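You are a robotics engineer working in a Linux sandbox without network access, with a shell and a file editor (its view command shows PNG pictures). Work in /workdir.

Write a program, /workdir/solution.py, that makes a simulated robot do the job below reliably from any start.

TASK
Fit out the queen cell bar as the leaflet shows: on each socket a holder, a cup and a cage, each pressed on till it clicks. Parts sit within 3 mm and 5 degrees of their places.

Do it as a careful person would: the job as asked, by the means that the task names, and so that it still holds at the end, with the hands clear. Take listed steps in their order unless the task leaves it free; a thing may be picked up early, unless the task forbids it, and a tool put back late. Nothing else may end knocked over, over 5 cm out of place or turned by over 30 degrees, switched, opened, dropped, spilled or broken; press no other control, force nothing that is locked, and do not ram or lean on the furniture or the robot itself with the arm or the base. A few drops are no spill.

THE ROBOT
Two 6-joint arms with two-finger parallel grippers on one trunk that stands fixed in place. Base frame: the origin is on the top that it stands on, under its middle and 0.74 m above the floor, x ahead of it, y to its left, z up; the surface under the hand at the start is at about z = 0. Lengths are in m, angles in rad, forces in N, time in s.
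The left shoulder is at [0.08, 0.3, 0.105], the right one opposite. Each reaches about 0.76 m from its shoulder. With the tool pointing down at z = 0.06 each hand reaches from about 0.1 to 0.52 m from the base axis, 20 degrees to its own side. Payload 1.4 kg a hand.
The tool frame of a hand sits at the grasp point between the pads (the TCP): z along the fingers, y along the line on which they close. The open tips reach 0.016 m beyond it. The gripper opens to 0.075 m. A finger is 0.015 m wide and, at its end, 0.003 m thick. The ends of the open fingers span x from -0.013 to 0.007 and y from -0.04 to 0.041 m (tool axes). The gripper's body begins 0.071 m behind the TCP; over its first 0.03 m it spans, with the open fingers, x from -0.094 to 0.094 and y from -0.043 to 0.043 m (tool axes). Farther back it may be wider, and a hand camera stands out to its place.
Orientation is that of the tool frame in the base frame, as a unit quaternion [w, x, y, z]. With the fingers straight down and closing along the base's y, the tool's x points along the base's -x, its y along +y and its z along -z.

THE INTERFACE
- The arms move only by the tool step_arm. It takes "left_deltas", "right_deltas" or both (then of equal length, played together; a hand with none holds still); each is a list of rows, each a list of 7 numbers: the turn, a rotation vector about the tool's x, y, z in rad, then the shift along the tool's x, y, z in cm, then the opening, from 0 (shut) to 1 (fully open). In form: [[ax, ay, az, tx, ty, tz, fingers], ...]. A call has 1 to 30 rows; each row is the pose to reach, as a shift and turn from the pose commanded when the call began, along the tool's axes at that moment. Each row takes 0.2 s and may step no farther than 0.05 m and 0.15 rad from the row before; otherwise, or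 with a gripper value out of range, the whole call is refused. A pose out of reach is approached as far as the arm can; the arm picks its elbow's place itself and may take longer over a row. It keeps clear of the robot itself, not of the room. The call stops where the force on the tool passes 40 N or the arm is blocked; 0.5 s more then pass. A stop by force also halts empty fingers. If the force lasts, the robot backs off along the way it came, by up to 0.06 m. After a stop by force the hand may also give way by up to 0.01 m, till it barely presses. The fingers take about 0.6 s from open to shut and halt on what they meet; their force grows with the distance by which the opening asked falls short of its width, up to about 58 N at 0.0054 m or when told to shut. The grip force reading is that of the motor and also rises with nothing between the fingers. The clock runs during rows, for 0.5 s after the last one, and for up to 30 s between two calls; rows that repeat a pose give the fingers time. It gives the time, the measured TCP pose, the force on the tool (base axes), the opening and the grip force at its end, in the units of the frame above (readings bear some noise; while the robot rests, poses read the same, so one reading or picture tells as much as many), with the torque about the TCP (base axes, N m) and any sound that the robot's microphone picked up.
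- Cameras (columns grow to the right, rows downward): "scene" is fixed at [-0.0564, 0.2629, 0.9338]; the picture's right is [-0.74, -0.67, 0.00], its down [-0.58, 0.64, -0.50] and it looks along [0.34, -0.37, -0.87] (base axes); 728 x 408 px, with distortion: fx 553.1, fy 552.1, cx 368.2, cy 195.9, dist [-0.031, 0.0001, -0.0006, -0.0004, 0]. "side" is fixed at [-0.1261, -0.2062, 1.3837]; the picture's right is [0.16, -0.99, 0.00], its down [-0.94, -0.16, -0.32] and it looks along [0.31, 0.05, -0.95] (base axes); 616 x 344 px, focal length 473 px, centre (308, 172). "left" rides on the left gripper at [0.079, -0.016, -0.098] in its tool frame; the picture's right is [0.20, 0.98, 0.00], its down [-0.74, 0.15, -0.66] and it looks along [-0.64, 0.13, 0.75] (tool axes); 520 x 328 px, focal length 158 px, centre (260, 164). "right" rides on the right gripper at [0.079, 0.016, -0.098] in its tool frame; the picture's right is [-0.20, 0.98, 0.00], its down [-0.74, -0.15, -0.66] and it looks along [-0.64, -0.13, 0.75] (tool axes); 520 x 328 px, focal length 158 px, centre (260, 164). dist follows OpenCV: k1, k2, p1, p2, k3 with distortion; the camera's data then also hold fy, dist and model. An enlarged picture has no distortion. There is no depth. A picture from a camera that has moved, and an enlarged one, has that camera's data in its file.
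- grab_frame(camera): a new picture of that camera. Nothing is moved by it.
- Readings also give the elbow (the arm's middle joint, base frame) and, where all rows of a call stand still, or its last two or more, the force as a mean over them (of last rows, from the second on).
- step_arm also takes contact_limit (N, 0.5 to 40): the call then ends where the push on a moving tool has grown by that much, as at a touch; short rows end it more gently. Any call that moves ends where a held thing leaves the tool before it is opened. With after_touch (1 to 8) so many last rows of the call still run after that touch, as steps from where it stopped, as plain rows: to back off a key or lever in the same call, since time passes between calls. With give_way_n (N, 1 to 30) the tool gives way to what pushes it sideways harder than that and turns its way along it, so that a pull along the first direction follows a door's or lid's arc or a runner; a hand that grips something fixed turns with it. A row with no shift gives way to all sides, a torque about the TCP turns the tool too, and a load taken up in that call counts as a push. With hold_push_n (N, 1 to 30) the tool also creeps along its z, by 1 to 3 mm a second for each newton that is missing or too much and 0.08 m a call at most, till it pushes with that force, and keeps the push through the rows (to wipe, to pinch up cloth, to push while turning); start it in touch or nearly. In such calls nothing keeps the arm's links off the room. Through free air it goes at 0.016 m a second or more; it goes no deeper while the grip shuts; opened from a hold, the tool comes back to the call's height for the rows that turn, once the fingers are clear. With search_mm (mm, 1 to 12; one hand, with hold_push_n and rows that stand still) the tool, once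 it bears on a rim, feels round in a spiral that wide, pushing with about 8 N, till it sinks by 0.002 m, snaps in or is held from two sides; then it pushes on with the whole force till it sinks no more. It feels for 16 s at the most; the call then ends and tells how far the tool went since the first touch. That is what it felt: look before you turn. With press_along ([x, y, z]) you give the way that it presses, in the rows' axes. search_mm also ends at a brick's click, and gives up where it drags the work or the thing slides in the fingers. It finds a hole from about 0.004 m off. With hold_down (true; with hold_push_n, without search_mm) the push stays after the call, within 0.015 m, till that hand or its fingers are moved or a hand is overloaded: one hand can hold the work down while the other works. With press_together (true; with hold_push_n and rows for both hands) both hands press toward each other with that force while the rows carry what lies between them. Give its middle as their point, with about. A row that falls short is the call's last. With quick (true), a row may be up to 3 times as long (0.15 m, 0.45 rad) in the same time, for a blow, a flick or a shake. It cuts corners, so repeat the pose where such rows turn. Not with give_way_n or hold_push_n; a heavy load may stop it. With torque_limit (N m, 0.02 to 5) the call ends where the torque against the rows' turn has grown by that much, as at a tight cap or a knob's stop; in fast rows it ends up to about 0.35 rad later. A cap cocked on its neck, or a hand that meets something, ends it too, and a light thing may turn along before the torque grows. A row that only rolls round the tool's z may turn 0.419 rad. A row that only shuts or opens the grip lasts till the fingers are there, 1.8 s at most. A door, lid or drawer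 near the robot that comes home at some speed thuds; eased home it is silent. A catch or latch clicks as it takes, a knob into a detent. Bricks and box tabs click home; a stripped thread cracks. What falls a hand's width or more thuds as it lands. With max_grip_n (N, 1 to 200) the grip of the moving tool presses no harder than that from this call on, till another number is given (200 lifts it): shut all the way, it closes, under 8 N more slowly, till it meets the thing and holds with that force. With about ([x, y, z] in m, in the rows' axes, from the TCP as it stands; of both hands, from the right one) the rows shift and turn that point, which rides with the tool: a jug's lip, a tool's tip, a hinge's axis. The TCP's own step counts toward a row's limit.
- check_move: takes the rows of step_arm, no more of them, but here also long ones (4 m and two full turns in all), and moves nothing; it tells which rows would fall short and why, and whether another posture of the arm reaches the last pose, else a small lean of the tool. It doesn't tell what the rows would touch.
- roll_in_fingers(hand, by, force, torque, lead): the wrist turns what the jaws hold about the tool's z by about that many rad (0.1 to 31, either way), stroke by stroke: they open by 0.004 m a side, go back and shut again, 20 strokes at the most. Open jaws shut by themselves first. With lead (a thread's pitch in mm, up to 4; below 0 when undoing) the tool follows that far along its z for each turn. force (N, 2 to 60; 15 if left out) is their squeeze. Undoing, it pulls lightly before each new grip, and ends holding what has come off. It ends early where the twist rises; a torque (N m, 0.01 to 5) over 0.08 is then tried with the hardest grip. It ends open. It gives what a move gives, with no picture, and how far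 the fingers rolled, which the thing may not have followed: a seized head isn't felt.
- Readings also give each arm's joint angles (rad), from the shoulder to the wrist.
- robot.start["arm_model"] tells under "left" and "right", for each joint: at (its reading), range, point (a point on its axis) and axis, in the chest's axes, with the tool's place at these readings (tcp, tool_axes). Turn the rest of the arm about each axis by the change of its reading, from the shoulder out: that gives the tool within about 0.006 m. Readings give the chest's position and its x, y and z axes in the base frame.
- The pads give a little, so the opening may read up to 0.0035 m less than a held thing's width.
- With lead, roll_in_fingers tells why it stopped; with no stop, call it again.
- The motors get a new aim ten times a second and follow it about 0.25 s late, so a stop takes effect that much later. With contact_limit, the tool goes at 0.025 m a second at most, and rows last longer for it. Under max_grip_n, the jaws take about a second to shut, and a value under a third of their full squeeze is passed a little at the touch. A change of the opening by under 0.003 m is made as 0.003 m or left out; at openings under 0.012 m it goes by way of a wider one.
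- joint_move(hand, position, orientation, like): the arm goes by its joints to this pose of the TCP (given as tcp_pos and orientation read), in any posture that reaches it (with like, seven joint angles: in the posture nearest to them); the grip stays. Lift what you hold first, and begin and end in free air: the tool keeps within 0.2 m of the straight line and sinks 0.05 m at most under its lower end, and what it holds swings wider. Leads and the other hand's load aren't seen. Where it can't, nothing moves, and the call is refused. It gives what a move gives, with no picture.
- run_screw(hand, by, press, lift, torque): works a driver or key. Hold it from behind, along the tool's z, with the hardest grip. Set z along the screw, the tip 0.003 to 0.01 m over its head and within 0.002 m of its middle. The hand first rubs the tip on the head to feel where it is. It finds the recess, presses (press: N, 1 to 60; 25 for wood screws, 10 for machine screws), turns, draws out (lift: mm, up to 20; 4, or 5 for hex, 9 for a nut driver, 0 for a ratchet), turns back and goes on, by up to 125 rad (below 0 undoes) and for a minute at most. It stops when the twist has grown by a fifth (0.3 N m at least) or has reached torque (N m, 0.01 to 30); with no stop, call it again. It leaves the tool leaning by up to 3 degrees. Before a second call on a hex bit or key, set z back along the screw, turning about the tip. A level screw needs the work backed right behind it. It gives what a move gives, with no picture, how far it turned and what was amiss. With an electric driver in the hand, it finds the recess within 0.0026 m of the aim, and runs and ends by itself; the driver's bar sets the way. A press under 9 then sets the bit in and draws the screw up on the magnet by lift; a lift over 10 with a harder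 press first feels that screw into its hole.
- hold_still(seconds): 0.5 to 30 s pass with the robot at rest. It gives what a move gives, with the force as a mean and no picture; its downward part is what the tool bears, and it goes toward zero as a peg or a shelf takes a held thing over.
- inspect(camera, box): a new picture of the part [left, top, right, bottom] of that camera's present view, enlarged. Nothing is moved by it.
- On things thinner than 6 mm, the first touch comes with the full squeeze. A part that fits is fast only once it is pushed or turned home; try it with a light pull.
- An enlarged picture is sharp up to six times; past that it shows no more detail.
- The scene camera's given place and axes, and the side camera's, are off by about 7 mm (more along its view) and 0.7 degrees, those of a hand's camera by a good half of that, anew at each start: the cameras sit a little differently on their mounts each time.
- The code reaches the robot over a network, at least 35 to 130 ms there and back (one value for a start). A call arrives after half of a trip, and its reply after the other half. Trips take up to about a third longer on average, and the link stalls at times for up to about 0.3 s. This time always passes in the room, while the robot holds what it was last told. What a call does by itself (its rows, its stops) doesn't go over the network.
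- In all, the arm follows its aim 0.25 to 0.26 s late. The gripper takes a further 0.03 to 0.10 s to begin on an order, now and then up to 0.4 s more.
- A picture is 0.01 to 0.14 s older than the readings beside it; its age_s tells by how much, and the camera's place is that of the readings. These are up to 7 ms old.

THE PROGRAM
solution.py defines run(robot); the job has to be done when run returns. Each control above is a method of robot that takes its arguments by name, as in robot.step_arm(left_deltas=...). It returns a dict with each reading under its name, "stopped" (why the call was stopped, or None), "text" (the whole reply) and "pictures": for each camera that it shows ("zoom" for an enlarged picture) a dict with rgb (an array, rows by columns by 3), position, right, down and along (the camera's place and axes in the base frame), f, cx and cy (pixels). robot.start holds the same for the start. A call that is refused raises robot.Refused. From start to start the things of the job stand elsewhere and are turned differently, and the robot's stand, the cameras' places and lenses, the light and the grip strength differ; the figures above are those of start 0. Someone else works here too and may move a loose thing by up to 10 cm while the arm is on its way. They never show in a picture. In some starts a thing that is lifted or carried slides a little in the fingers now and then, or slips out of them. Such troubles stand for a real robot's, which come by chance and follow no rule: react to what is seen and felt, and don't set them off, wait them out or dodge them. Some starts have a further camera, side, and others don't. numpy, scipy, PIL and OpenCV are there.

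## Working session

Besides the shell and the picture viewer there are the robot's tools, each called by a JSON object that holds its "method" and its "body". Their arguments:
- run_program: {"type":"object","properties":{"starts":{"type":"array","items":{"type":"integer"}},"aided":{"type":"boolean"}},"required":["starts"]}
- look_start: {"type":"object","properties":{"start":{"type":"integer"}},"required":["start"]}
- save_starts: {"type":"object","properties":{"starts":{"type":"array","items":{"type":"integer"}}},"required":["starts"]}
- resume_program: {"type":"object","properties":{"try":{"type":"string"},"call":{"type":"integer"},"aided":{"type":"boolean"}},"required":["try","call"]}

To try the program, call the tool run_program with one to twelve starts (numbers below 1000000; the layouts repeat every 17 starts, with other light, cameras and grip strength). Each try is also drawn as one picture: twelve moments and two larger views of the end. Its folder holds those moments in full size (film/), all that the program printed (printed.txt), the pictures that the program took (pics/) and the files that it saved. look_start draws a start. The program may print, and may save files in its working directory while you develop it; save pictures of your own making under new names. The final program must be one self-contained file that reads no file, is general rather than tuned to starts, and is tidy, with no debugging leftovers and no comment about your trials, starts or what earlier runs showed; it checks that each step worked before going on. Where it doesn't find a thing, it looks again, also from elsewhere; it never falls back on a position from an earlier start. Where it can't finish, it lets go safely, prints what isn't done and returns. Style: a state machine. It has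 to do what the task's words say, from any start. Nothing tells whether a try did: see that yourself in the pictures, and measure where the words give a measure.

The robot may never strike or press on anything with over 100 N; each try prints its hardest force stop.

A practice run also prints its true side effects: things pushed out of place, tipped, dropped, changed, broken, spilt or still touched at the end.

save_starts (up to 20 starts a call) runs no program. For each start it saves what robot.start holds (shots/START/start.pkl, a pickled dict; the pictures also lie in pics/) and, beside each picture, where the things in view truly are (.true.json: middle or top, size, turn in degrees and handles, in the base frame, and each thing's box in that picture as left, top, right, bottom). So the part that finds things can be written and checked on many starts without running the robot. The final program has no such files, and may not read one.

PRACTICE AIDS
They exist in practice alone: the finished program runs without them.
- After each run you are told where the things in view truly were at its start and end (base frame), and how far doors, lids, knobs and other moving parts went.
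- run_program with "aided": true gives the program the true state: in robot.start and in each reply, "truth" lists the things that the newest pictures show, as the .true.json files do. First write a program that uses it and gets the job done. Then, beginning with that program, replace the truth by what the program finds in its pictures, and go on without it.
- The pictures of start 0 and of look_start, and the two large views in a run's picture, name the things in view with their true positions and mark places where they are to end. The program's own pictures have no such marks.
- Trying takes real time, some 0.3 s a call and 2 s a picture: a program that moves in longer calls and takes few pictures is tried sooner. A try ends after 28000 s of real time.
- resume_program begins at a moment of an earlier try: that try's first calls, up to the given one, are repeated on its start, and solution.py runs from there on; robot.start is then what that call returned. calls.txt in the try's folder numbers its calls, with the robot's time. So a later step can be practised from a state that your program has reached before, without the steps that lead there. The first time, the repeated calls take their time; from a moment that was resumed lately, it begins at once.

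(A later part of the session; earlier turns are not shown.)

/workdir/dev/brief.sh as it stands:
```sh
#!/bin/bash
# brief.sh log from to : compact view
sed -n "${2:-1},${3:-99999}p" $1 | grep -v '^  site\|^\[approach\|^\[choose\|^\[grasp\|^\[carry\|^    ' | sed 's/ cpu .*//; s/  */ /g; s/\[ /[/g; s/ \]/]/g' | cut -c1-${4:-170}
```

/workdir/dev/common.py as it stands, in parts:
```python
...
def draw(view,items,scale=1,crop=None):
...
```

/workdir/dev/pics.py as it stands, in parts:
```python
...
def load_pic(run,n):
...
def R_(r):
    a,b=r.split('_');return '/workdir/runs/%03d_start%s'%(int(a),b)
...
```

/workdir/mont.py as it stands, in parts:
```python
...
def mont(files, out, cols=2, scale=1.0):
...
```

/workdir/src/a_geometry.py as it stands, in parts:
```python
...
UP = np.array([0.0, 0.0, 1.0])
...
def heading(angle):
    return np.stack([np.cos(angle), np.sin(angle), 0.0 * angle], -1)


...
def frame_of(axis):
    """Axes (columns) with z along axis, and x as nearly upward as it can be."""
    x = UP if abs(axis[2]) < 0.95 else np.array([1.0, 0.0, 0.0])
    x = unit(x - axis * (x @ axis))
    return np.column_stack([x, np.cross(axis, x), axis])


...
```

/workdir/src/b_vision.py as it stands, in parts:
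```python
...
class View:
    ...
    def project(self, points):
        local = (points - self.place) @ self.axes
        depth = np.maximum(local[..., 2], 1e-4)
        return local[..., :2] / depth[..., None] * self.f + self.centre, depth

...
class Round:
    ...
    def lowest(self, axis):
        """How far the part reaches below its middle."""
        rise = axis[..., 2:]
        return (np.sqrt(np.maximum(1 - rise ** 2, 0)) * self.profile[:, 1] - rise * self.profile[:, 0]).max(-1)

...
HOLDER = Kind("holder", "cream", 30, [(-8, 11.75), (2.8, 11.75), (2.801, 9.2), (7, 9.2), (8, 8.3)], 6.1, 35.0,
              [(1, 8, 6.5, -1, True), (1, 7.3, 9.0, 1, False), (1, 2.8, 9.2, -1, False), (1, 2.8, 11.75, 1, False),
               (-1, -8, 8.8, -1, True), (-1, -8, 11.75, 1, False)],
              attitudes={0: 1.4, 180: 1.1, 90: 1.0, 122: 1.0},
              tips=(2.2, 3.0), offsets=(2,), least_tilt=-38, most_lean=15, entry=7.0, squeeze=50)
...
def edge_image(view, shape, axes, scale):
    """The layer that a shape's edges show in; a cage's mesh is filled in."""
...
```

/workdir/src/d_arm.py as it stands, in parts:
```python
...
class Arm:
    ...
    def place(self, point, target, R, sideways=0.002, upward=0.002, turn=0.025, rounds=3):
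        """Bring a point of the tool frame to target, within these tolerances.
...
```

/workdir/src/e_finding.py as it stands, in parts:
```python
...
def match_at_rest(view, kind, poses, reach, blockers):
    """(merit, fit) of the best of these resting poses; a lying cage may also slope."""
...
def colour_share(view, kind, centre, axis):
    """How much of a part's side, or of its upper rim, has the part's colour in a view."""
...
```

```bash
cd /workdir/dev && python3 pics.py 24_1 172 173 177 185 24_2 142 145 272 402 405 24_8 313 c4; bash brief.sh ../runs/024_start8/log.txt 238 246 150;  bash brief.sh ../runs/024_start8/log.txt 727 741 150; bash brief.sh ../runs/024_start6/log.txt 331 337 150;  bash brief.sh ../runs/024_start6/log.txt 632 639 150
```

```text
 PLAN cup [328.05 192.25 5.91] [-0.2 0.98 -0.01] l p[326. 203. 17.] b101 t44 l0 g24 c1.0 sNone
 seen #108 [329.76 193.68 5.31] moved [1.71 1.43 -0.6] turned 1 ev 0.33 was 0.19 face [22.57 1.25] TRUE-est [-1.53 -1.43 0.69] tilt 90
 follow #109 sup 1.00 n 86 [329.8 193.43 4.73] tool [14.06 1.94 33.03] gamma 46.3 side -0.3 gap 23.2 TRUE-est [-1.57 -1.18 1.27] tilt 90
 touch [0. -3.4 -6.17 -6.63 -6.59] [-0.5, 1.5, 7.2]
 follow #110 sup 0.31 n 86 [323.13 204.56 4.68] tool [8.23 -4.19 6.29] gamma 45.7 side -10.7 gap 23.2 TRUE-est [-0.9 -14.31 1.32] tilt 90
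 grip False 0.0232 want [0.34 -0. 15.67] seen [8.23 -4.19 6.29]
 seen #310 [434.57 -148.99 8.3] moved [-6.22 -5.56 -3.46] turned 1 ev 1.00 was 0.96 face [34. 0.42] TRUE-est [2.65 3.24 3.7] tilt 90
 follow #311 sup 0.04 n 114 [437.94 -146.53 8.21] tool [12.76 3.69 30.85] gamma 45.2 side 0.8 gap 35.0 TRUE-est [-0.71 -2.22 2.79] tilt 90
 grip False 0.0350 want [-4.05 -0. 17.61] seen [12.76 3.69 30.85]
 PLAN cage [440.8 -143.43 11.76] [0.19 0.98 0.01] l p[442. -128. 21.] b79 t43 l10 g35 c1.6 sNone
 seen #312 [433.89 -150.98 8.72] moved [-6.91 -7.55 -3.04] turned 13 ev 0.02 was 1.50 face [33.38 0.99] TRUE-est [3.34 2.23 2.28] tilt 90
 PLAN cage [433.89 -150.98 11.55] [-0.04 1. 0.] l p[433. -136. 21.] b92 t44 l0 g35 c0.8 sNone
 UNSEEN #313 [433.89 -150.98 11.55] moved [0. 0. 0.] turned 0 ev 0.50 was 0.50 face [33.38 0.99] TRUE-est [3.34 2.23 -0.55] tilt 90
[search] call 2408 t 2029
 seen #128 [164.07 -233.82 10.08] moved [-2.23 -4.22 2.88] turned 1 ev 1.00 was 1.28 face [21.85 4.42] TRUE-est [-0.77 0.74 -3.08] tilt 0
 follow #129 sup 0.97 n 112 [164.63 -233.41 10.67] tool [0.8 2.01 37.55] gamma -0.1 side -0.5 gap 24.0 TRUE-est [-1.32 0.33 -3.67] tilt 0
 follow #130 sup 0.16 n 112 [166.46 -230.76 9.51] tool [3.01 3.46 17.99] gamma -0.1 side -0.2 gap 24.0 TRUE-est [-0.16 -3.32 -2.51] tilt 81
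 grip False 0.0240 want [0.5 0. 16.8] seen [3.01 3.46 17.99]
 PLAN cage [397.36 -380.65 10.56] [-0.89 -0.45 0.03] r p[412. -377. 21.] b206 t41 l18 g35 c3.5 sNone
 seen #246 [403.25 -378.81 8.98] moved [5.89 1.83 -1.58] turned 1 ev 0.93 was 0.57 face [30.65 0.54] TRUE-est [-6.95 -1.27 2.02] tilt 90
 follow #247 sup 0.89 n 114 [400.43 -381.8 8.92] tool [36.6 -8.51 10.39] gamma 44.5 side -0.1 gap 34.8 TRUE-est [-4.13 1.72 2.08] tilt 90
 follow #248 sup 0.23 n 105 [403.04 -381.11 6.81] tool [18.48 -2.37 0.64] gamma 41.0 side -2.6 gap 34.8 TRUE-est [-8.73 5.03 4.19] tilt 90
 grip False 0.0348 want [18.36 0. -2.37] seen [18.48 -2.37 0.64]
```

View /workdir/v/a.png

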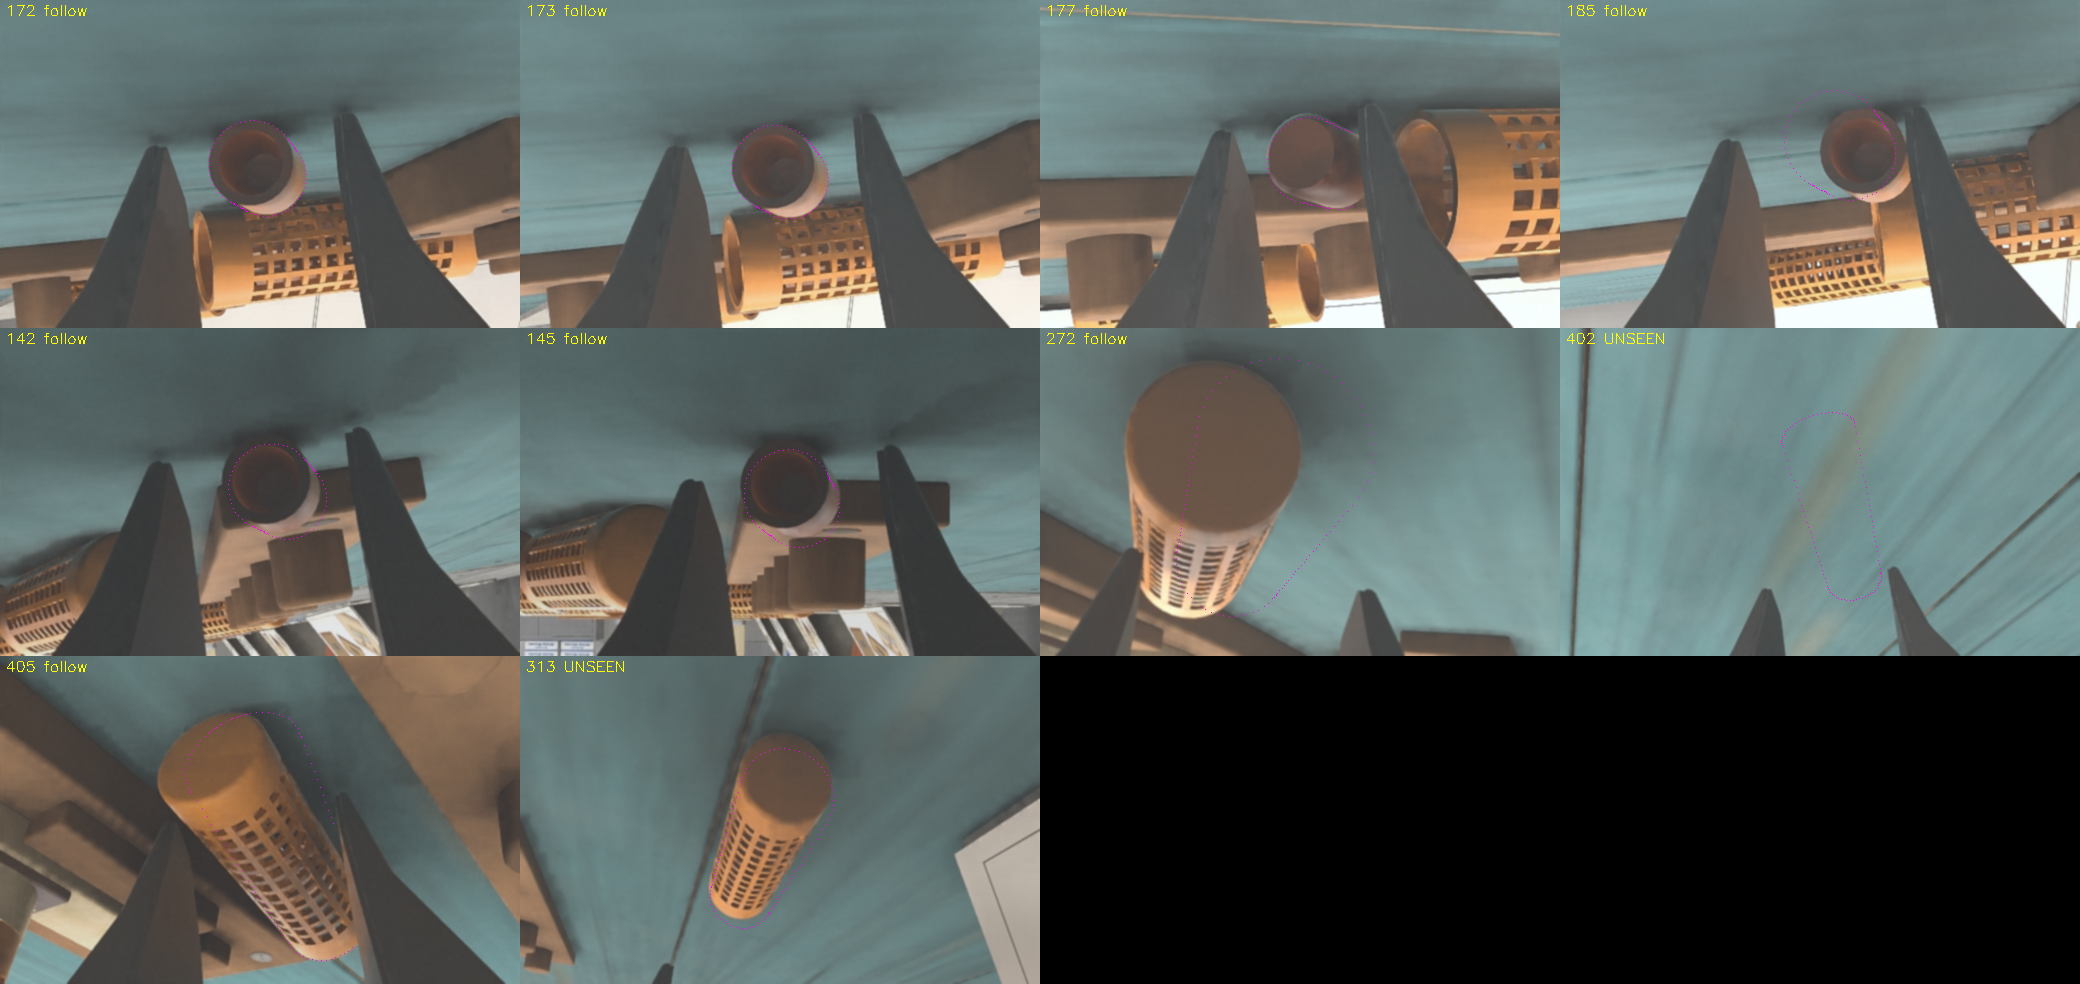

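```bash
cd /workdir/dev && cat > t59.py <<'E'
from pics import *
run=R_(sys.argv[1]);ims=[]
for n in sys.argv[2:]:
    v,d=load_pic(run,int(n));kind=d['shape'];place=d['extra'][1];reach=.016
    ground=place*[1,1,0]+UP*max(0,place[2]-kind.length/2)
    angles=np.arange(0,(2 if kind is HOLDER else 1)*np.pi,np.pi/12)
    for tilt,fav in kind.attitudes:
        axes=np.sin(tilt)*heading(angles if abs(np.cos(tilt))<.9 else np.zeros(1))+np.cos(tilt)*UP
        poses=[(ground+UP*kind.lowest(a),frame_of(a)) for a in axes]
        m,f=match_at_rest(v,kind,poses,reach,())
        print(n,np.degrees(tilt),'merit %.2f'%m,f and ('sup %.2f share %.2f'%(f.support,colour_share(v,kind,f.centre,f.axis)),f.centre*1e3,f.axis))
        if f: ims.append(draw(v,[(kind,f.centre,f.axes)]))
    e=edge_image(v,kind,poses[0][1],v.f/v.project(place)[1]);ims.append(cv2.cvtColor(np.clip(e+80,0,255).astype(np.uint8),cv2.COLOR_GRAY2BGR))
mont(ims,'/workdir/v/a.png',3,1)
E
python3 t59.py 24_8 310 312 313
```

```text
310 0.0 merit 0.67 ('sup 0.33 share 0.18', array([ 431.4 , -160.72,   32.43]), array([-0.02,  0.03,  1.  ]))
310 90.0 merit 1.52 ('sup 1.00 share 0.48', array([ 434.57, -148.99,    8.3 ]), array([ 0.21,  0.98, -0.01]))
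312 0.0 merit 0.64 ('sup 0.33 share 0.06', array([ 432.86, -125.44,   32.62]), array([0.02, 0.14, 0.99]))
312 90.0 merit 1.46 ('sup 1.00 share 0.13', array([ 433.89, -150.98,    8.72]), array([-0.04,  1.  ,  0.  ]))
313 0.0 merit 0.64 ('sup 0.26 share 0.24', array([ 430.78, -154.37,   36.3 ]), array([-0.08, -0.12,  0.99]))
313 90.0 merit 1.04 ('sup 0.57 share 0.76', array([ 431.38, -151.  ,   11.54]), array([-0.08,  0.99,  0.11]))
```

View /workdir/v/a.png

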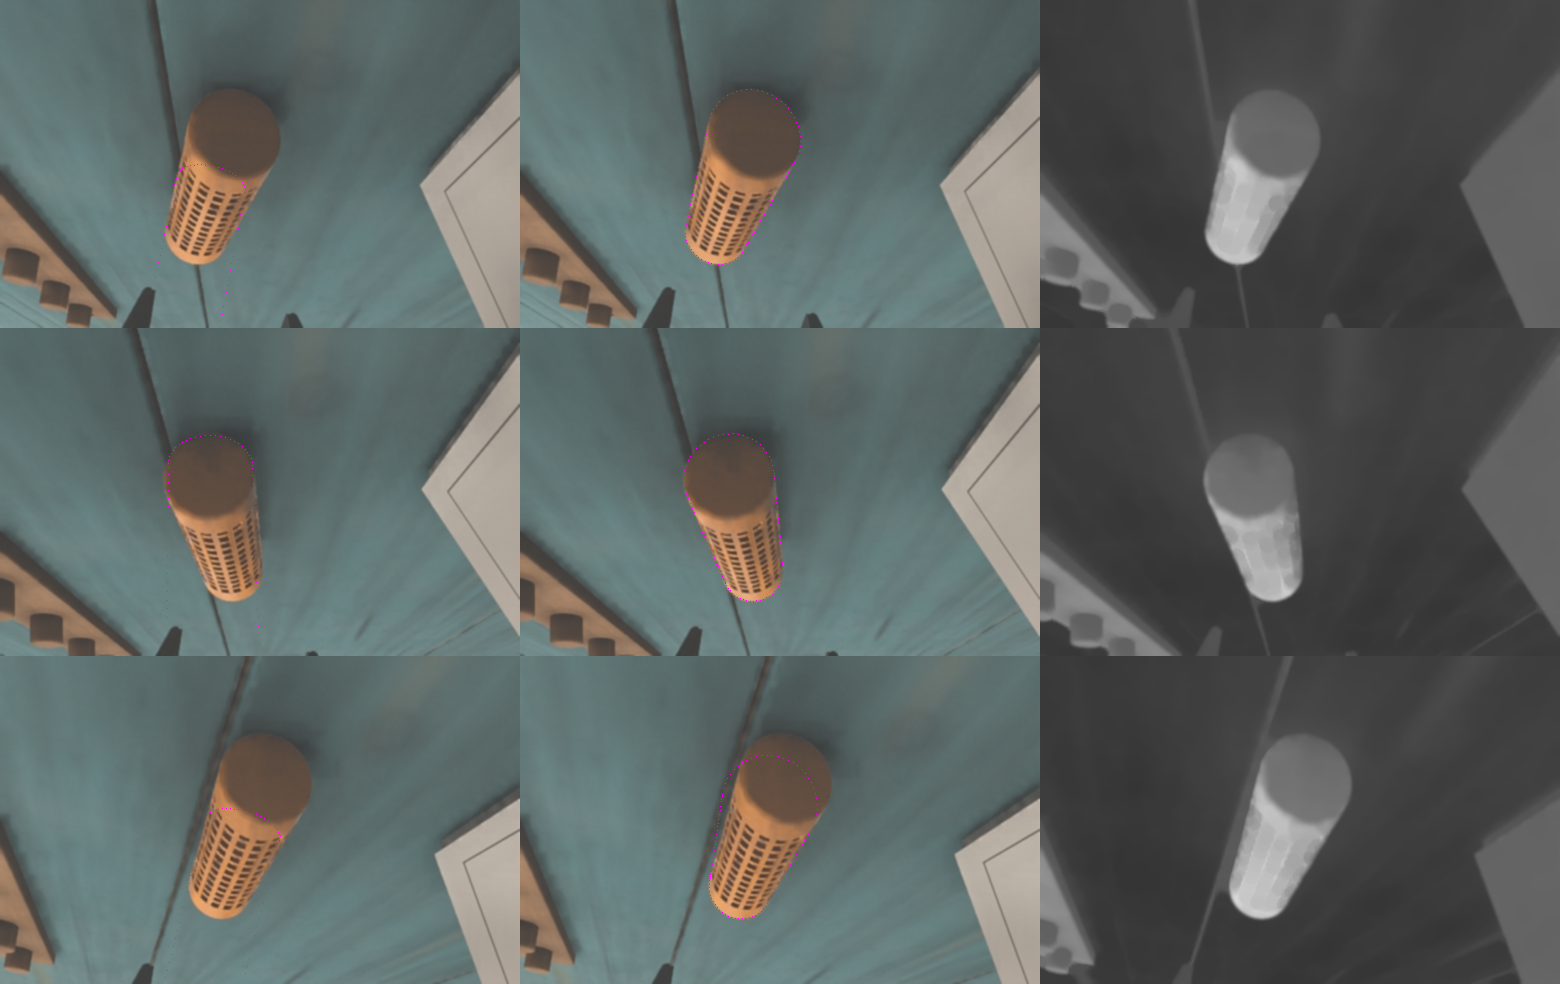

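```bash
cd /workdir && ls && wc -l src/*.py && cat build.py && ls dev && ls tries 2>/dev/null | tail -5
```

```text
build.py
dev
exp
mont.py
pics
runs
shots
solution.py
src
src_bak1
src_bak2
src_bak3
src_bak4
start0
truth.py
v
   219 src/a_geometry.py
   403 src/b_vision.py
   199 src/c_calib.py
   236 src/d_arm.py
   271 src/e_finding.py
   171 src/f_room.py
   253 src/g_planner.py
   488 src/h_job.py
  2240 total
import glob,sys,re
src=''.join(open(f).read() for f in sorted(glob.glob('/workdir/src/*.py')))
args=sys.argv[1:]
if '--final' in args:
    src=''.join(l for l in src.splitlines(True) if not l.rstrip().endswith('# DEV'))
else:
    src+=open('/workdir/dev/trace.py').read()
    for a in args:
        src+=('\nRESUME=%r\n'%a) if a.endswith('.pkl') else open(a).read()
open('/workdir/solution.py','w').write(src)
compile(src,'solution.py','exec')
an1.py
an2.py
an3.py
an4.py
appr2.pkl
approach.pkl
brief.sh
checks.npz
checks.pkl
common.py
episodes.py
fing.py
geo.py
geo2.py
geo3.py
kin.py
mkroom.py
old_geometry.py
pics.py
room0.pkl
room1.pkl
room11.pkl
room14.pkl
room15.pkl
room3.pkl
room4.pkl
room7.pkl
selfx.npy
sub.py
t1.py
t10.py
t2.py
t20.py
t21.py
t22.py
t23.py
t24.py
t25.py
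t26.py
t27.py
t28.py
t3.py
t30.py
t31.py
t32.py
t33.py
t34.py
t35.py
t36.py
t37.py
t38.py
t39.py
t4.py
t40.py
t41.py
t42.py
t43.py
t44.py
t45.py
t46.py
t47.py
t48.py
t49.py
t5.py
t50.py
t51.py
t52.py
t53.py
t54.py
t55.py
t56.py
t57.py
t58.py
t59.py
t6.py
t7.py
t8.py
t9.py
trace.py
```

```bash
cd /workdir && cat src/b_vision.py
```

```text
# ---------------------------------------------------------------- pictures

class View:
    """A white-balanced picture of a hand camera, with the state of the arm that took it."""

    def __init__(self, picture, white, chain, q, lag, gap):
        self.pixels, self.white = picture["rgb"], white
        self.f, self.centre = float(picture["f"]), np.array([picture["cx"], picture["cy"]]) - 0.5
        self.size = np.array(self.pixels.shape[1::-1])
        self.chain, self.q, self.lag, self.gap = chain, q, lag, gap
        self.layers = {}
        self.update()

    def update(self):
        self.tcp, self.tool = self.chain.pose(self.q, self.lag)
        place, axes = self.chain.mount()
        self.place, self.axes = self.tcp + self.tool @ place, self.tool @ axes

    def around(self, point, margin=0.055):
        """The part of this view that lies within margin (m) of a point."""
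        uv, depth = self.project(point)
        pad = 1.3 * margin * self.f / depth
        low = np.clip(uv - pad, 0, self.size - 8).astype(int)
        high = np.clip(uv + pad, low + 8, self.size).astype(int)
        part = copy.copy(self)
        part.pixels, part.layers = self.pixels[low[1]:high[1], low[0]:high[0]], {}
        part.centre, part.size = self.centre - low, high - low
        return part

    def project(self, points):
        local = (points - self.place) @ self.axes
        depth = np.maximum(local[..., 2], 1e-4)
        return local[..., :2] / depth[..., None] * self.f + self.centre, depth

    def rays(self, uv):
        xy = (np.asarray(uv, float) - self.centre) / self.f
        return np.concatenate([xy, np.ones_like(xy[..., :1])], -1) @ self.axes.T

    def on_plane(self, uv, z):
        ray = self.rays(uv)
        return self.place + ray * ((z - self.place[2]) / np.minimum(ray[..., 2:], -1e-6))

    def inside(self, uv, margin=2):
        return np.all((uv > margin) & (uv < self.size - 1 - margin), axis=-1)

    def hidden_by_hand(self, points, margin=0.0007):
        """Which points the gripper covers, or has just beside them in the picture."""
        eye, local = self.tool.T @ (self.place - self.tcp), (points - self.tcp) @ self.tool
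        rays = unit(local - eye)
        reach = (np.arange(0.007 + margin - 1e-5, -0.05, -0.0015) - eye[0]) / np.minimum(rays[:, :1], -1e-3)
        return in_fingers(eye + rays[:, None] * reach[..., None], self.gap, margin).any(1)

    def layer(self, name):
        if name not in self.layers:
            if name == "rgb":
                image = cv2.GaussianBlur(self.pixels.astype(np.float32), (0, 0), 0.8) / self.white
            else:
                image = LAYERS[name](self.layer("rgb"))
            self.layers[name] = image.astype(np.float32)
        return self.layers[name]

    def sample(self, image, uv, outside=0):
        uv = uv.astype(np.float32)
        flat = uv.reshape(len(uv), -1, 2)
        values = cv2.remap(image, flat[..., 0], flat[..., 1], cv2.INTER_LINEAR, borderValue=outside)
        return values.reshape(uv.shape[:-1] + image.shape[2:])


def chroma(rgb):
    """Log red/green and log blue/green: what colour is left once the light is taken out."""
    logs = np.log(rgb + 1.0)
    return logs[..., 0] - logs[..., 1], logs[..., 2] - logs[..., 1]


def ramp(value, zero, one):
    return np.clip((value - zero) / (one - zero), 0, 1)


def is_table(rgb):
    return ramp(chroma(rgb)[0], -0.05, -0.11)


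def is_cup(rgb):
    u, v = chroma(rgb)
    return ramp(u, 0.19, 0.29) * ramp(u + 0.9 * v, 0.07, 0.13)


def is_cage(rgb):
    u, v = chroma(rgb)
    return ramp(v, -0.28, -0.38) * ramp(u, -0.06, -0.02)


def is_cream(rgb):
    u, v = chroma(rgb)
    return (ramp(u, -0.07, -0.02) * ramp(u, 0.17, 0.12) * ramp(v, -0.38, -0.3)
            * np.maximum(ramp(v, -0.03, -0.07) * ramp(rgb[..., 1], 95, 125), ramp(rgb[..., 1], 225, 245)))


def is_wood(rgb):
    u, v = chroma(rgb)
    return ramp(u, 0.08, 0.14) * ramp(v, -0.36, -0.3) * ramp(rgb[..., 1], 200, 170) * (1 - is_cup(rgb))


def not_grey(rgb):
    u, v = chroma(rgb)
    return 80 * ramp(np.hypot(u, v), 0.03, 0.2) + 0.7 * np.clip(rgb[..., 1], 60, 190)


def strokes(rgb):
    """The way that edges run, whichever side of them is the brighter."""
    logs = cv2.GaussianBlur(np.log(rgb + 20), (0, 0), 1.0)
    doubled = ((cv2.Sobel(logs, -1, 1, 0) + 1j * cv2.Sobel(logs, -1, 0, 1)) ** 2).sum(-1)
    return np.dstack([doubled.real, doubled.imag]) / (np.abs(doubled)[..., None] + 0.01)


LAYERS = {
    "table": is_table, "cup": is_cup, "cage": is_cage, "holder": is_cream, "wood": is_wood,
    "red": lambda rgb: 0.6 * (rgb[..., 0] - rgb[..., 1]) + 120 * chroma(rgb)[0],
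    "cream": lambda rgb: 1.2 * rgb[..., 0] - 0.5 * rgb[..., 2],
    "rim": lambda rgb: (1.2 * rgb[..., 0] - 0.5 * rgb[..., 2]) * (0.3 + 0.7 * ramp(chroma(rgb)[0], 0.05, 0.2)),
    "orange": lambda rgb: rgb[..., 0] - rgb[..., 2],
    "bright": lambda rgb: 0.6 * rgb[..., 0] + 0.4 * rgb[..., 1],
    "dark grey": lambda rgb: -not_grey(rgb), "strokes": strokes,
}


# ---------------------------------------------------------------- shapes
# A shape's edges(eye) gives, in its own frame, points on the edges that are seen from eye,
# the direction of the edge at each, and the way across it in which the shape's layer falls.

class Round:
    """A thing that is round about its axis, which points upward when it is fitted (mm).

    seat is the height of its middle over the table when it is fitted. rings are the edges that show
    within its outline when an end faces up: (end, height, radius, 1 if brighter inside, whole or near half).
    """

    def __init__(self, name, layer, contrast, profile, bore, seat, rings=()):
        self.name, self.layer, self.contrast, self.rings = name, layer, contrast, rings
        self.profile = np.array(profile) / 1000      # (height over the middle, radius)
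        self.bore, self.seat = bore / 1000, seat / 1000
        self.length, self.radius = np.ptp(self.profile[:, 0]), self.profile[:, 1].max()

    def lowest(self, axis):
        """How far the part reaches below its middle."""
        rise = axis[..., 2:]
        return (np.sqrt(np.maximum(1 - rise ** 2, 0)) * self.profile[:, 1] - rise * self.profile[:, 0]).max(-1)

    def in_outline(self, local, eye):
        """Which lines of sight through these points (own frame) meet the part."""
        ray = local - eye
        flat = np.maximum((ray[:, :2] ** 2).sum(1), 1e-12)
        rise = np.where(np.abs(ray[:, 2]) < 1e-9, 1e-9, ray[:, 2])
        nearest = -(ray[:, :2] @ eye[:2]) / flat
        hit = np.zeros(len(local), bool)
        for (h0, r0), (h1, r1) in zip(self.profile, self.profile[1:]):
            ends = (h0 - eye[2]) / rise, (h1 - eye[2]) / rise
            for t in (np.clip(nearest, np.minimum(*ends), np.maximum(*ends)), *ends):
                p = eye + ray * t[:, None]
                hit |= np.hypot(p[:, 0], p[:, 1]) < np.interp(p[:, 2], [h0, h1], [r0, r1])
        return hit

    def edges(self, eye, up):
        ring = heading(np.arange(0, 2 * np.pi, np.pi / 28))
        around = np.cross(UP, ring)
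        rows = []
        for height, radius in self.profile:
            rim = ring * radius + UP * height
            across = unit(np.cross(around, rim - eye))
            rows += [np.hstack([rim, around, across]), np.hstack([rim, around, -across])]
        bearing, distance = np.arctan2(eye[1], eye[0]), np.hypot(eye[0], eye[1])
        for (h0, r0), (h1, r1) in zip(self.profile, self.profile[1:]):
            if r0 == r1 and distance > r0:
                heights = np.linspace(h0 + 0.0008, h1 - 0.0008, int(np.sqrt((h1 - h0) * 12000)))
                for sign in (1, -1):
                    out = heading(bearing + sign * np.arccos(r0 / distance))
                    rows.append([np.r_[out * r0 + UP * h, UP, out] for h in heights])
        rows = np.vstack(rows)
        rows = rows[~self.in_outline(rows[:, :3] + rows[:, 6:] * 0.00008, eye)
                    & self.in_outline(rows[:, :3] - rows[:, 6:] * 0.0003, eye)]
        rings = [row for row in self.rings if row[0] * up[2] > 0.8 and row[0] * eye[2] > 0.3 * distance]
        if len(rings) > 1 and self is CUP:     # an upright cup's rim shows better than its glossy side
            rows = rows[:0]
        for _, height, radius, sign, whole in rings:
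            rim = np.hstack([(ring * radius + UP * height) / 1000, around, ring * sign])
            rows = np.vstack([rows, rim[whole | (ring @ eye > 0.3 * distance)]])
        return rows


class Kind(Round):
    """A kind of part, and how it is handled (mm, degrees, N).

    attitudes: the tilts at which it can rest on the table, each with a factor for its likelihood.
    tips: height of the fingertips over the table when it stands, and when it lies.
    offsets: how far from its middle a lying one may be taken; drops: how much lower a standing one.
    least_tilt, most_lean: limits of the tool's tilt, and of its own lean, when it is stood up.
    entry: how far over its seat it meets what it goes onto.
    """

    def __init__(self, *shape, attitudes, tips, offsets, least_tilt, most_lean, entry, squeeze, drops=(0,)):
        super().__init__(*shape)
        self.attitudes = [(np.radians(tilt), favour) for tilt, favour in attitudes.items()]
        self.tips, self.offsets, self.drops, self.entry = (np.divide(mm, 1000) for mm in (tips, offsets, drops, entry))
        self.least_tilt, self.most_lean, self.squeeze = np.radians(least_tilt), np.radians(most_lean), squeeze


STUD = Round("stud", "bright", 25, [(-3.75, 8.15), (2.9, 8.15), (3.75, 7.4)], 0.0, 30.25)
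HOLDER = Kind("holder", "cream", 30, [(-8, 11.75), (2.8, 11.75), (2.801, 9.2), (7, 9.2), (8, 8.3)], 6.1, 35.0,
              [(1, 8, 6.5, -1, True), (1, 7.3, 9.0, 1, False), (1, 2.8, 9.2, -1, False), (1, 2.8, 11.75, 1, False),
               (-1, -8, 8.8, -1, True), (-1, -8, 11.75, 1, False)],
              attitudes={0: 1.4, 180: 1.1, 90: 1.0, 122: 1.0},
              tips=(2.2, 3.0), offsets=(2,), least_tilt=-38, most_lean=15, entry=7.0, squeeze=50)
CUP = Kind("cup", "red", 40, [(-7.2, 4.85), (-6.2, 5.9), (7.2, 5.9)], 4.5, 45.0,
           [(1, 7.2, 4.6, -1, True), (1, 7.2, 5.9, 1, True), (-1, -7.2, 4.85, 1, False)],
           attitudes={0: 1.08, 180: 1.06, 90: 1.0},
           tips=(7.5, 0.7), offsets=(3.5,), least_tilt=-38, most_lean=15, entry=5.2, squeeze=40)
CAGE = Kind("cage", "orange", 50, [(-33, 11.45), (31.5, 11.45), (33, 9.5)], 9.7, 70.8,
            attitudes={0: 1.0, 90: 1.0},
            tips=(48.0, 4.5), offsets=(8, 22, -22), drops=(0, 35), least_tilt=-52, most_lean=5, entry=5.2, squeeze=50)
KINDS = (HOLDER, CUP, CAGE)


class Bar:
    """The pale wood that shows between the dark socket plates.

    Its frame has x along the bar and its origin on the wood under the given socket.
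    """

    name, layer, contrast = "bar", "bright", 55
    PITCH, HALF_LENGTH, HALF_WIDTH, PLATE = 0.056, 0.168, 0.0118, 0.015
    TOP, PLATE_HEIGHT = 0.024, 0.0024
    CRADLE = np.array([0.2, 0.03])       # half its length and width
    SOCKETS = (np.arange(5) - 2) * PITCH

    def __init__(self, socket=2):
        self.origin = self.SOCKETS[socket]

    def edges(self, eye, up):
        rows, width = [], np.linspace(-0.01, 0.01, 12)
        for sign in (-1, 1):
            for x in self.SOCKETS + sign * self.PLATE - self.origin:
                z = self.PLATE_HEIGHT if (x - eye[0]) * sign > 0 else 0.0
                rows += [(x, y, z, 0, 1, 0, -sign, 0, 0) for y in width]
            for gap in (np.arange(6) - 2.5) * self.PITCH - self.origin:
                rows += [(gap + x, sign * self.HALF_WIDTH, 0, 1, 0, 0, 0, sign, 0) for x in width]
            rows += [(sign * self.HALF_LENGTH - self.origin, y, 0, 0, 1, 0, sign, 0, 0) for y in width]
        return np.array(rows, float)


class Fingers:
    """The outer outline of the fingers at one opening (tool frame)."""

    name, layer, contrast = "fingers", "dark grey", 40

    def __init__(self, gap):
        self.gap = gap

    def edges(self, eye, up):
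        rows = []
        for sign in (-1, 1):
            for z in np.arange(0.014, -0.028, -0.0015):
                flare = 0.17 if z > -0.0103 else 0.4
                rows.append((0.0065, sign * (self.gap / 2 + finger_thickness(z)), z, 0, sign * flare, -1, 0, sign, 0))
            rows += [(0.0065, sign * (self.gap / 2 + y), 0.0162, 0, 1, 0, 0, 0, 1)
                     for y in np.linspace(0.0008, 0.002, 8)]
        return np.array(rows, float)


# ---------------------------------------------------------------- fitting a shape to its edges

def visible_edges(view, shape, centre, axes, blockers=()):
    """Edge points that show in a view: in the room, in the picture, and their normals there."""
    rows = shape.edges(axes.T @ (view.place - centre), axes[2])
    points, along, across = centre + rows[:, :3] @ axes.T, rows[:, 3:6] @ axes.T, rows[:, 6:] @ axes.T
    uv, depth = view.project(points)
    keep = view.inside(uv) & (depth > 0.02)
    if keep.any() and not isinstance(shape, Fingers):
        keep[keep] = ~view.hidden_by_hand(points[keep])
    for part in blockers:
        frame, sight = frame_of(part.axis), points - view.place
        near = np.linalg.norm(np.cross(unit(sight), part.centre - view.place), axis=1) < part.kind.length + 0.005
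        for shift in (-0.0008, 0.0008) if (keep & near).any() else ():
            keep &= ~part.kind.in_outline((points + across * shift - part.centre) @ frame,
                                          (view.place - part.centre) @ frame)
    points, along, across, uv = points[keep], along[keep], across[keep], uv[keep]
    normals = unit(view.project(points + along * 1e-4)[0] - uv)[:, ::-1] * [1, -1]
    normals *= np.sign(((view.project(points + across * 1e-4)[0] - uv) * normals).sum(1))[:, None]
    return points, uv, normals


def edge_image(view, shape, axes, scale):
    """The layer that a shape's edges show in; a cage's mesh is filled in."""
    if shape is not CAGE:
        return view.layer("rim" if shape is CUP and is_standing(axes[:, 2]) else shape.layer)
    size = 2 * int(0.0019 * scale + 0.5) + 1
    key = ("filled", size)
    if key not in view.layers:
        disc = cv2.getStructuringElement(cv2.MORPH_ELLIPSE, (size, size))
        view.layers[key] = cv2.morphologyEx(view.layer(shape.layer), cv2.MORPH_CLOSE, disc)
    return view.layers[key]


def best_match(view, shape, poses, reach, blockers=(), frame=np.eye(3)):
    """Try each pose at every shift within reach (m, along the axes of frame).

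    Gives (score, centre, axes) of the one with the most contrast across its edges.
    """
    reach = np.broadcast_to(reach, 3)
    scale = view.f / view.project(poses[0][0])[1]
    step = max(0.0005, 1.2 / scale, reach.max() / 10)
    counts = np.rint(reach / step).astype(int)
    grid = np.mgrid[tuple(slice(-n, n + 1) for n in counts)].reshape(3, -1).T
    shifts = grid * step @ frame.T
    seen = np.ascontiguousarray((shifts @ view.axes).T, np.float32)
    cost = 0.05 * ((grid / np.maximum(counts, 1)) ** 2).sum(1)
    image = cv2.GaussianBlur(edge_image(view, shape, poses[0][1], scale), (0, 0), 0.3 * step * scale) / shape.contrast
    best = (-1.0, *poses[0])
    for centre, axes in poses:
        points, _, normals = visible_edges(view, shape, centre, axes, blockers)
        if len(points) < 12:
            continue
        few = np.linspace(0, len(points) - 1, min(len(points), 90)).astype(int)
        x, y, z = ((points[few] - view.place) @ view.axes).T.astype(np.float32)[..., None] + seen[:, None]
        zoom = view.f / np.maximum(z, 0.01)
        u, v = x * zoom + float(view.centre[0]), y * zoom + float(view.centre[1])
        du, dv = (normals[few] * max(scale * step, 1.5)).T.astype(np.float32)[..., None]
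        inner, outer = (cv2.remap(image, u + k * du, v + k * dv, cv2.INTER_LINEAR, borderValue=np.nan) for k in (-1, 1))
        scores = np.nansum(np.tanh(inner - outer), 0) / (len(few) + 7) - cost
        k = scores.argmax()
        if scores[k] > best[0]:
            best = (float(scores[k]), centre + shifts[k], axes)
    return best


def edge_offsets(view, image, uv, normals, reach):
    """How far along each normal the image falls most steeply, and by how much it falls there."""
    steps = np.arange(-np.ceil(reach) - 4, np.ceil(reach) + 4.1, 0.5)
    lines = uv[:, None] + normals[:, None] * steps[None, :, None]
    sideways = normals[:, None, ::-1] * [1, -1]
    profiles = sum(view.sample(image, np.clip(lines + sideways * k, 0, view.size - 1)) for k in (-1, 0, 1)) / 3
    fall = -ndimage.gaussian_filter1d(profiles, 1.6, axis=1, order=1, mode="nearest") * 8
    peaks = (fall[:, 1:-1] >= fall[:, :-2]) & (fall[:, 1:-1] > fall[:, 2:]) & (np.abs(steps[1:-1]) <= reach)
    merit = np.where(peaks, np.sqrt(np.maximum(fall[:, 1:-1], 0)) * np.exp(-(steps[1:-1] / reach) ** 2), 0)
    k, i = merit.argmax(1) + 1, np.arange(len(uv))
    a, b, c = fall[i, k - 1], fall[i, k], fall[i, k + 1]
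    fraction = np.clip(0.5 * (a - c) / np.minimum(a - 2 * b + c, -1e-6), -1, 1)
    return steps[k] + 0.5 * fraction, np.where(merit.max(1) > 0, b, 0)


def belief(shift, turn, frame=np.eye(3)):
    """Information matrix of a pose from its spreads along and about a frame's axes."""
    info = np.zeros((6, 6))
    info[:3, :3] = frame @ np.diag(np.broadcast_to(shift, 3) ** -2.0) @ frame.T
    info[3:, 3:] = frame @ np.diag(np.broadcast_to(turn, 3) ** -2.0) @ frame.T
    return info


class Fit:
    """A pose refined on the edges in one or more views.

    support is the share of the visible edge points that lie on an edge in the picture.
    """

    def __init__(self, views, shape, centre, axes, info, blockers=(), expected=None, reach=0.0015):
        expected = centre if expected is None else expected
        self.views, self.shape, self.centre, self.axes = views, shape, centre, axes
        self.support, self.count, self.info = 0.0, 0, info
        for span in (reach, 0.7 * reach, 0.0008, 0.0006, 0.0005):
            terms = [term for term in (self.measure(view, span, blockers) for view in views) if term]
            if not terms:
                self.support = 0.0
                return
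            J, miss, weight, tolerance = (np.concatenate(column) for column in zip(*terms))
            moved = np.r_[self.centre - expected, rotvec(self.axes @ axes.T)]
            step = np.zeros(6)
            for loose in (3.0, 1.5, 1.0, 1.0):
                w = weight / (1 + ((miss - J @ step) / (loose * tolerance)) ** 2) ** 2
                self.info = info + (J.T * w) @ J
                step = np.linalg.solve(self.info, (J.T * w) @ miss - info @ moved)
            self.centre, self.axes = self.centre + step[:3], rot(step[3:]) @ self.axes
        self.count = len(miss)
        self.support = float(np.mean((weight > 0) & (np.abs(miss - J @ step) < tolerance)))

    @property
    def axis(self):
        return self.axes[:, 2]

    def measure(self, view, span, blockers):
        points, uv, normals = visible_edges(view, self.shape, self.centre, self.axes, blockers)
        if len(points) < 10:
            return None
        depth = view.project(points)[1]
        scale = view.f / np.median(depth)
        image = edge_image(view, self.shape, self.axes, scale)
        miss, fall = edge_offsets(view, image, uv, normals, max(2.0, span * scale))
        slant = (normals * (uv - view.centre)).sum(1) / view.f
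        by_shift = np.column_stack([normals, -slant]) @ view.axes.T * (view.f / depth)[:, None]
        J = np.hstack([by_shift, np.cross(points - self.centre, by_shift)])
        noise = np.hypot(0.4, 0.00008 * scale)
        weight = (fall > 7) * ramp(fall, 0, 25) * min(1.0, 30 / len(points)) / noise ** 2
        return J, miss, weight, np.full(len(miss), 2.2 * noise)
```

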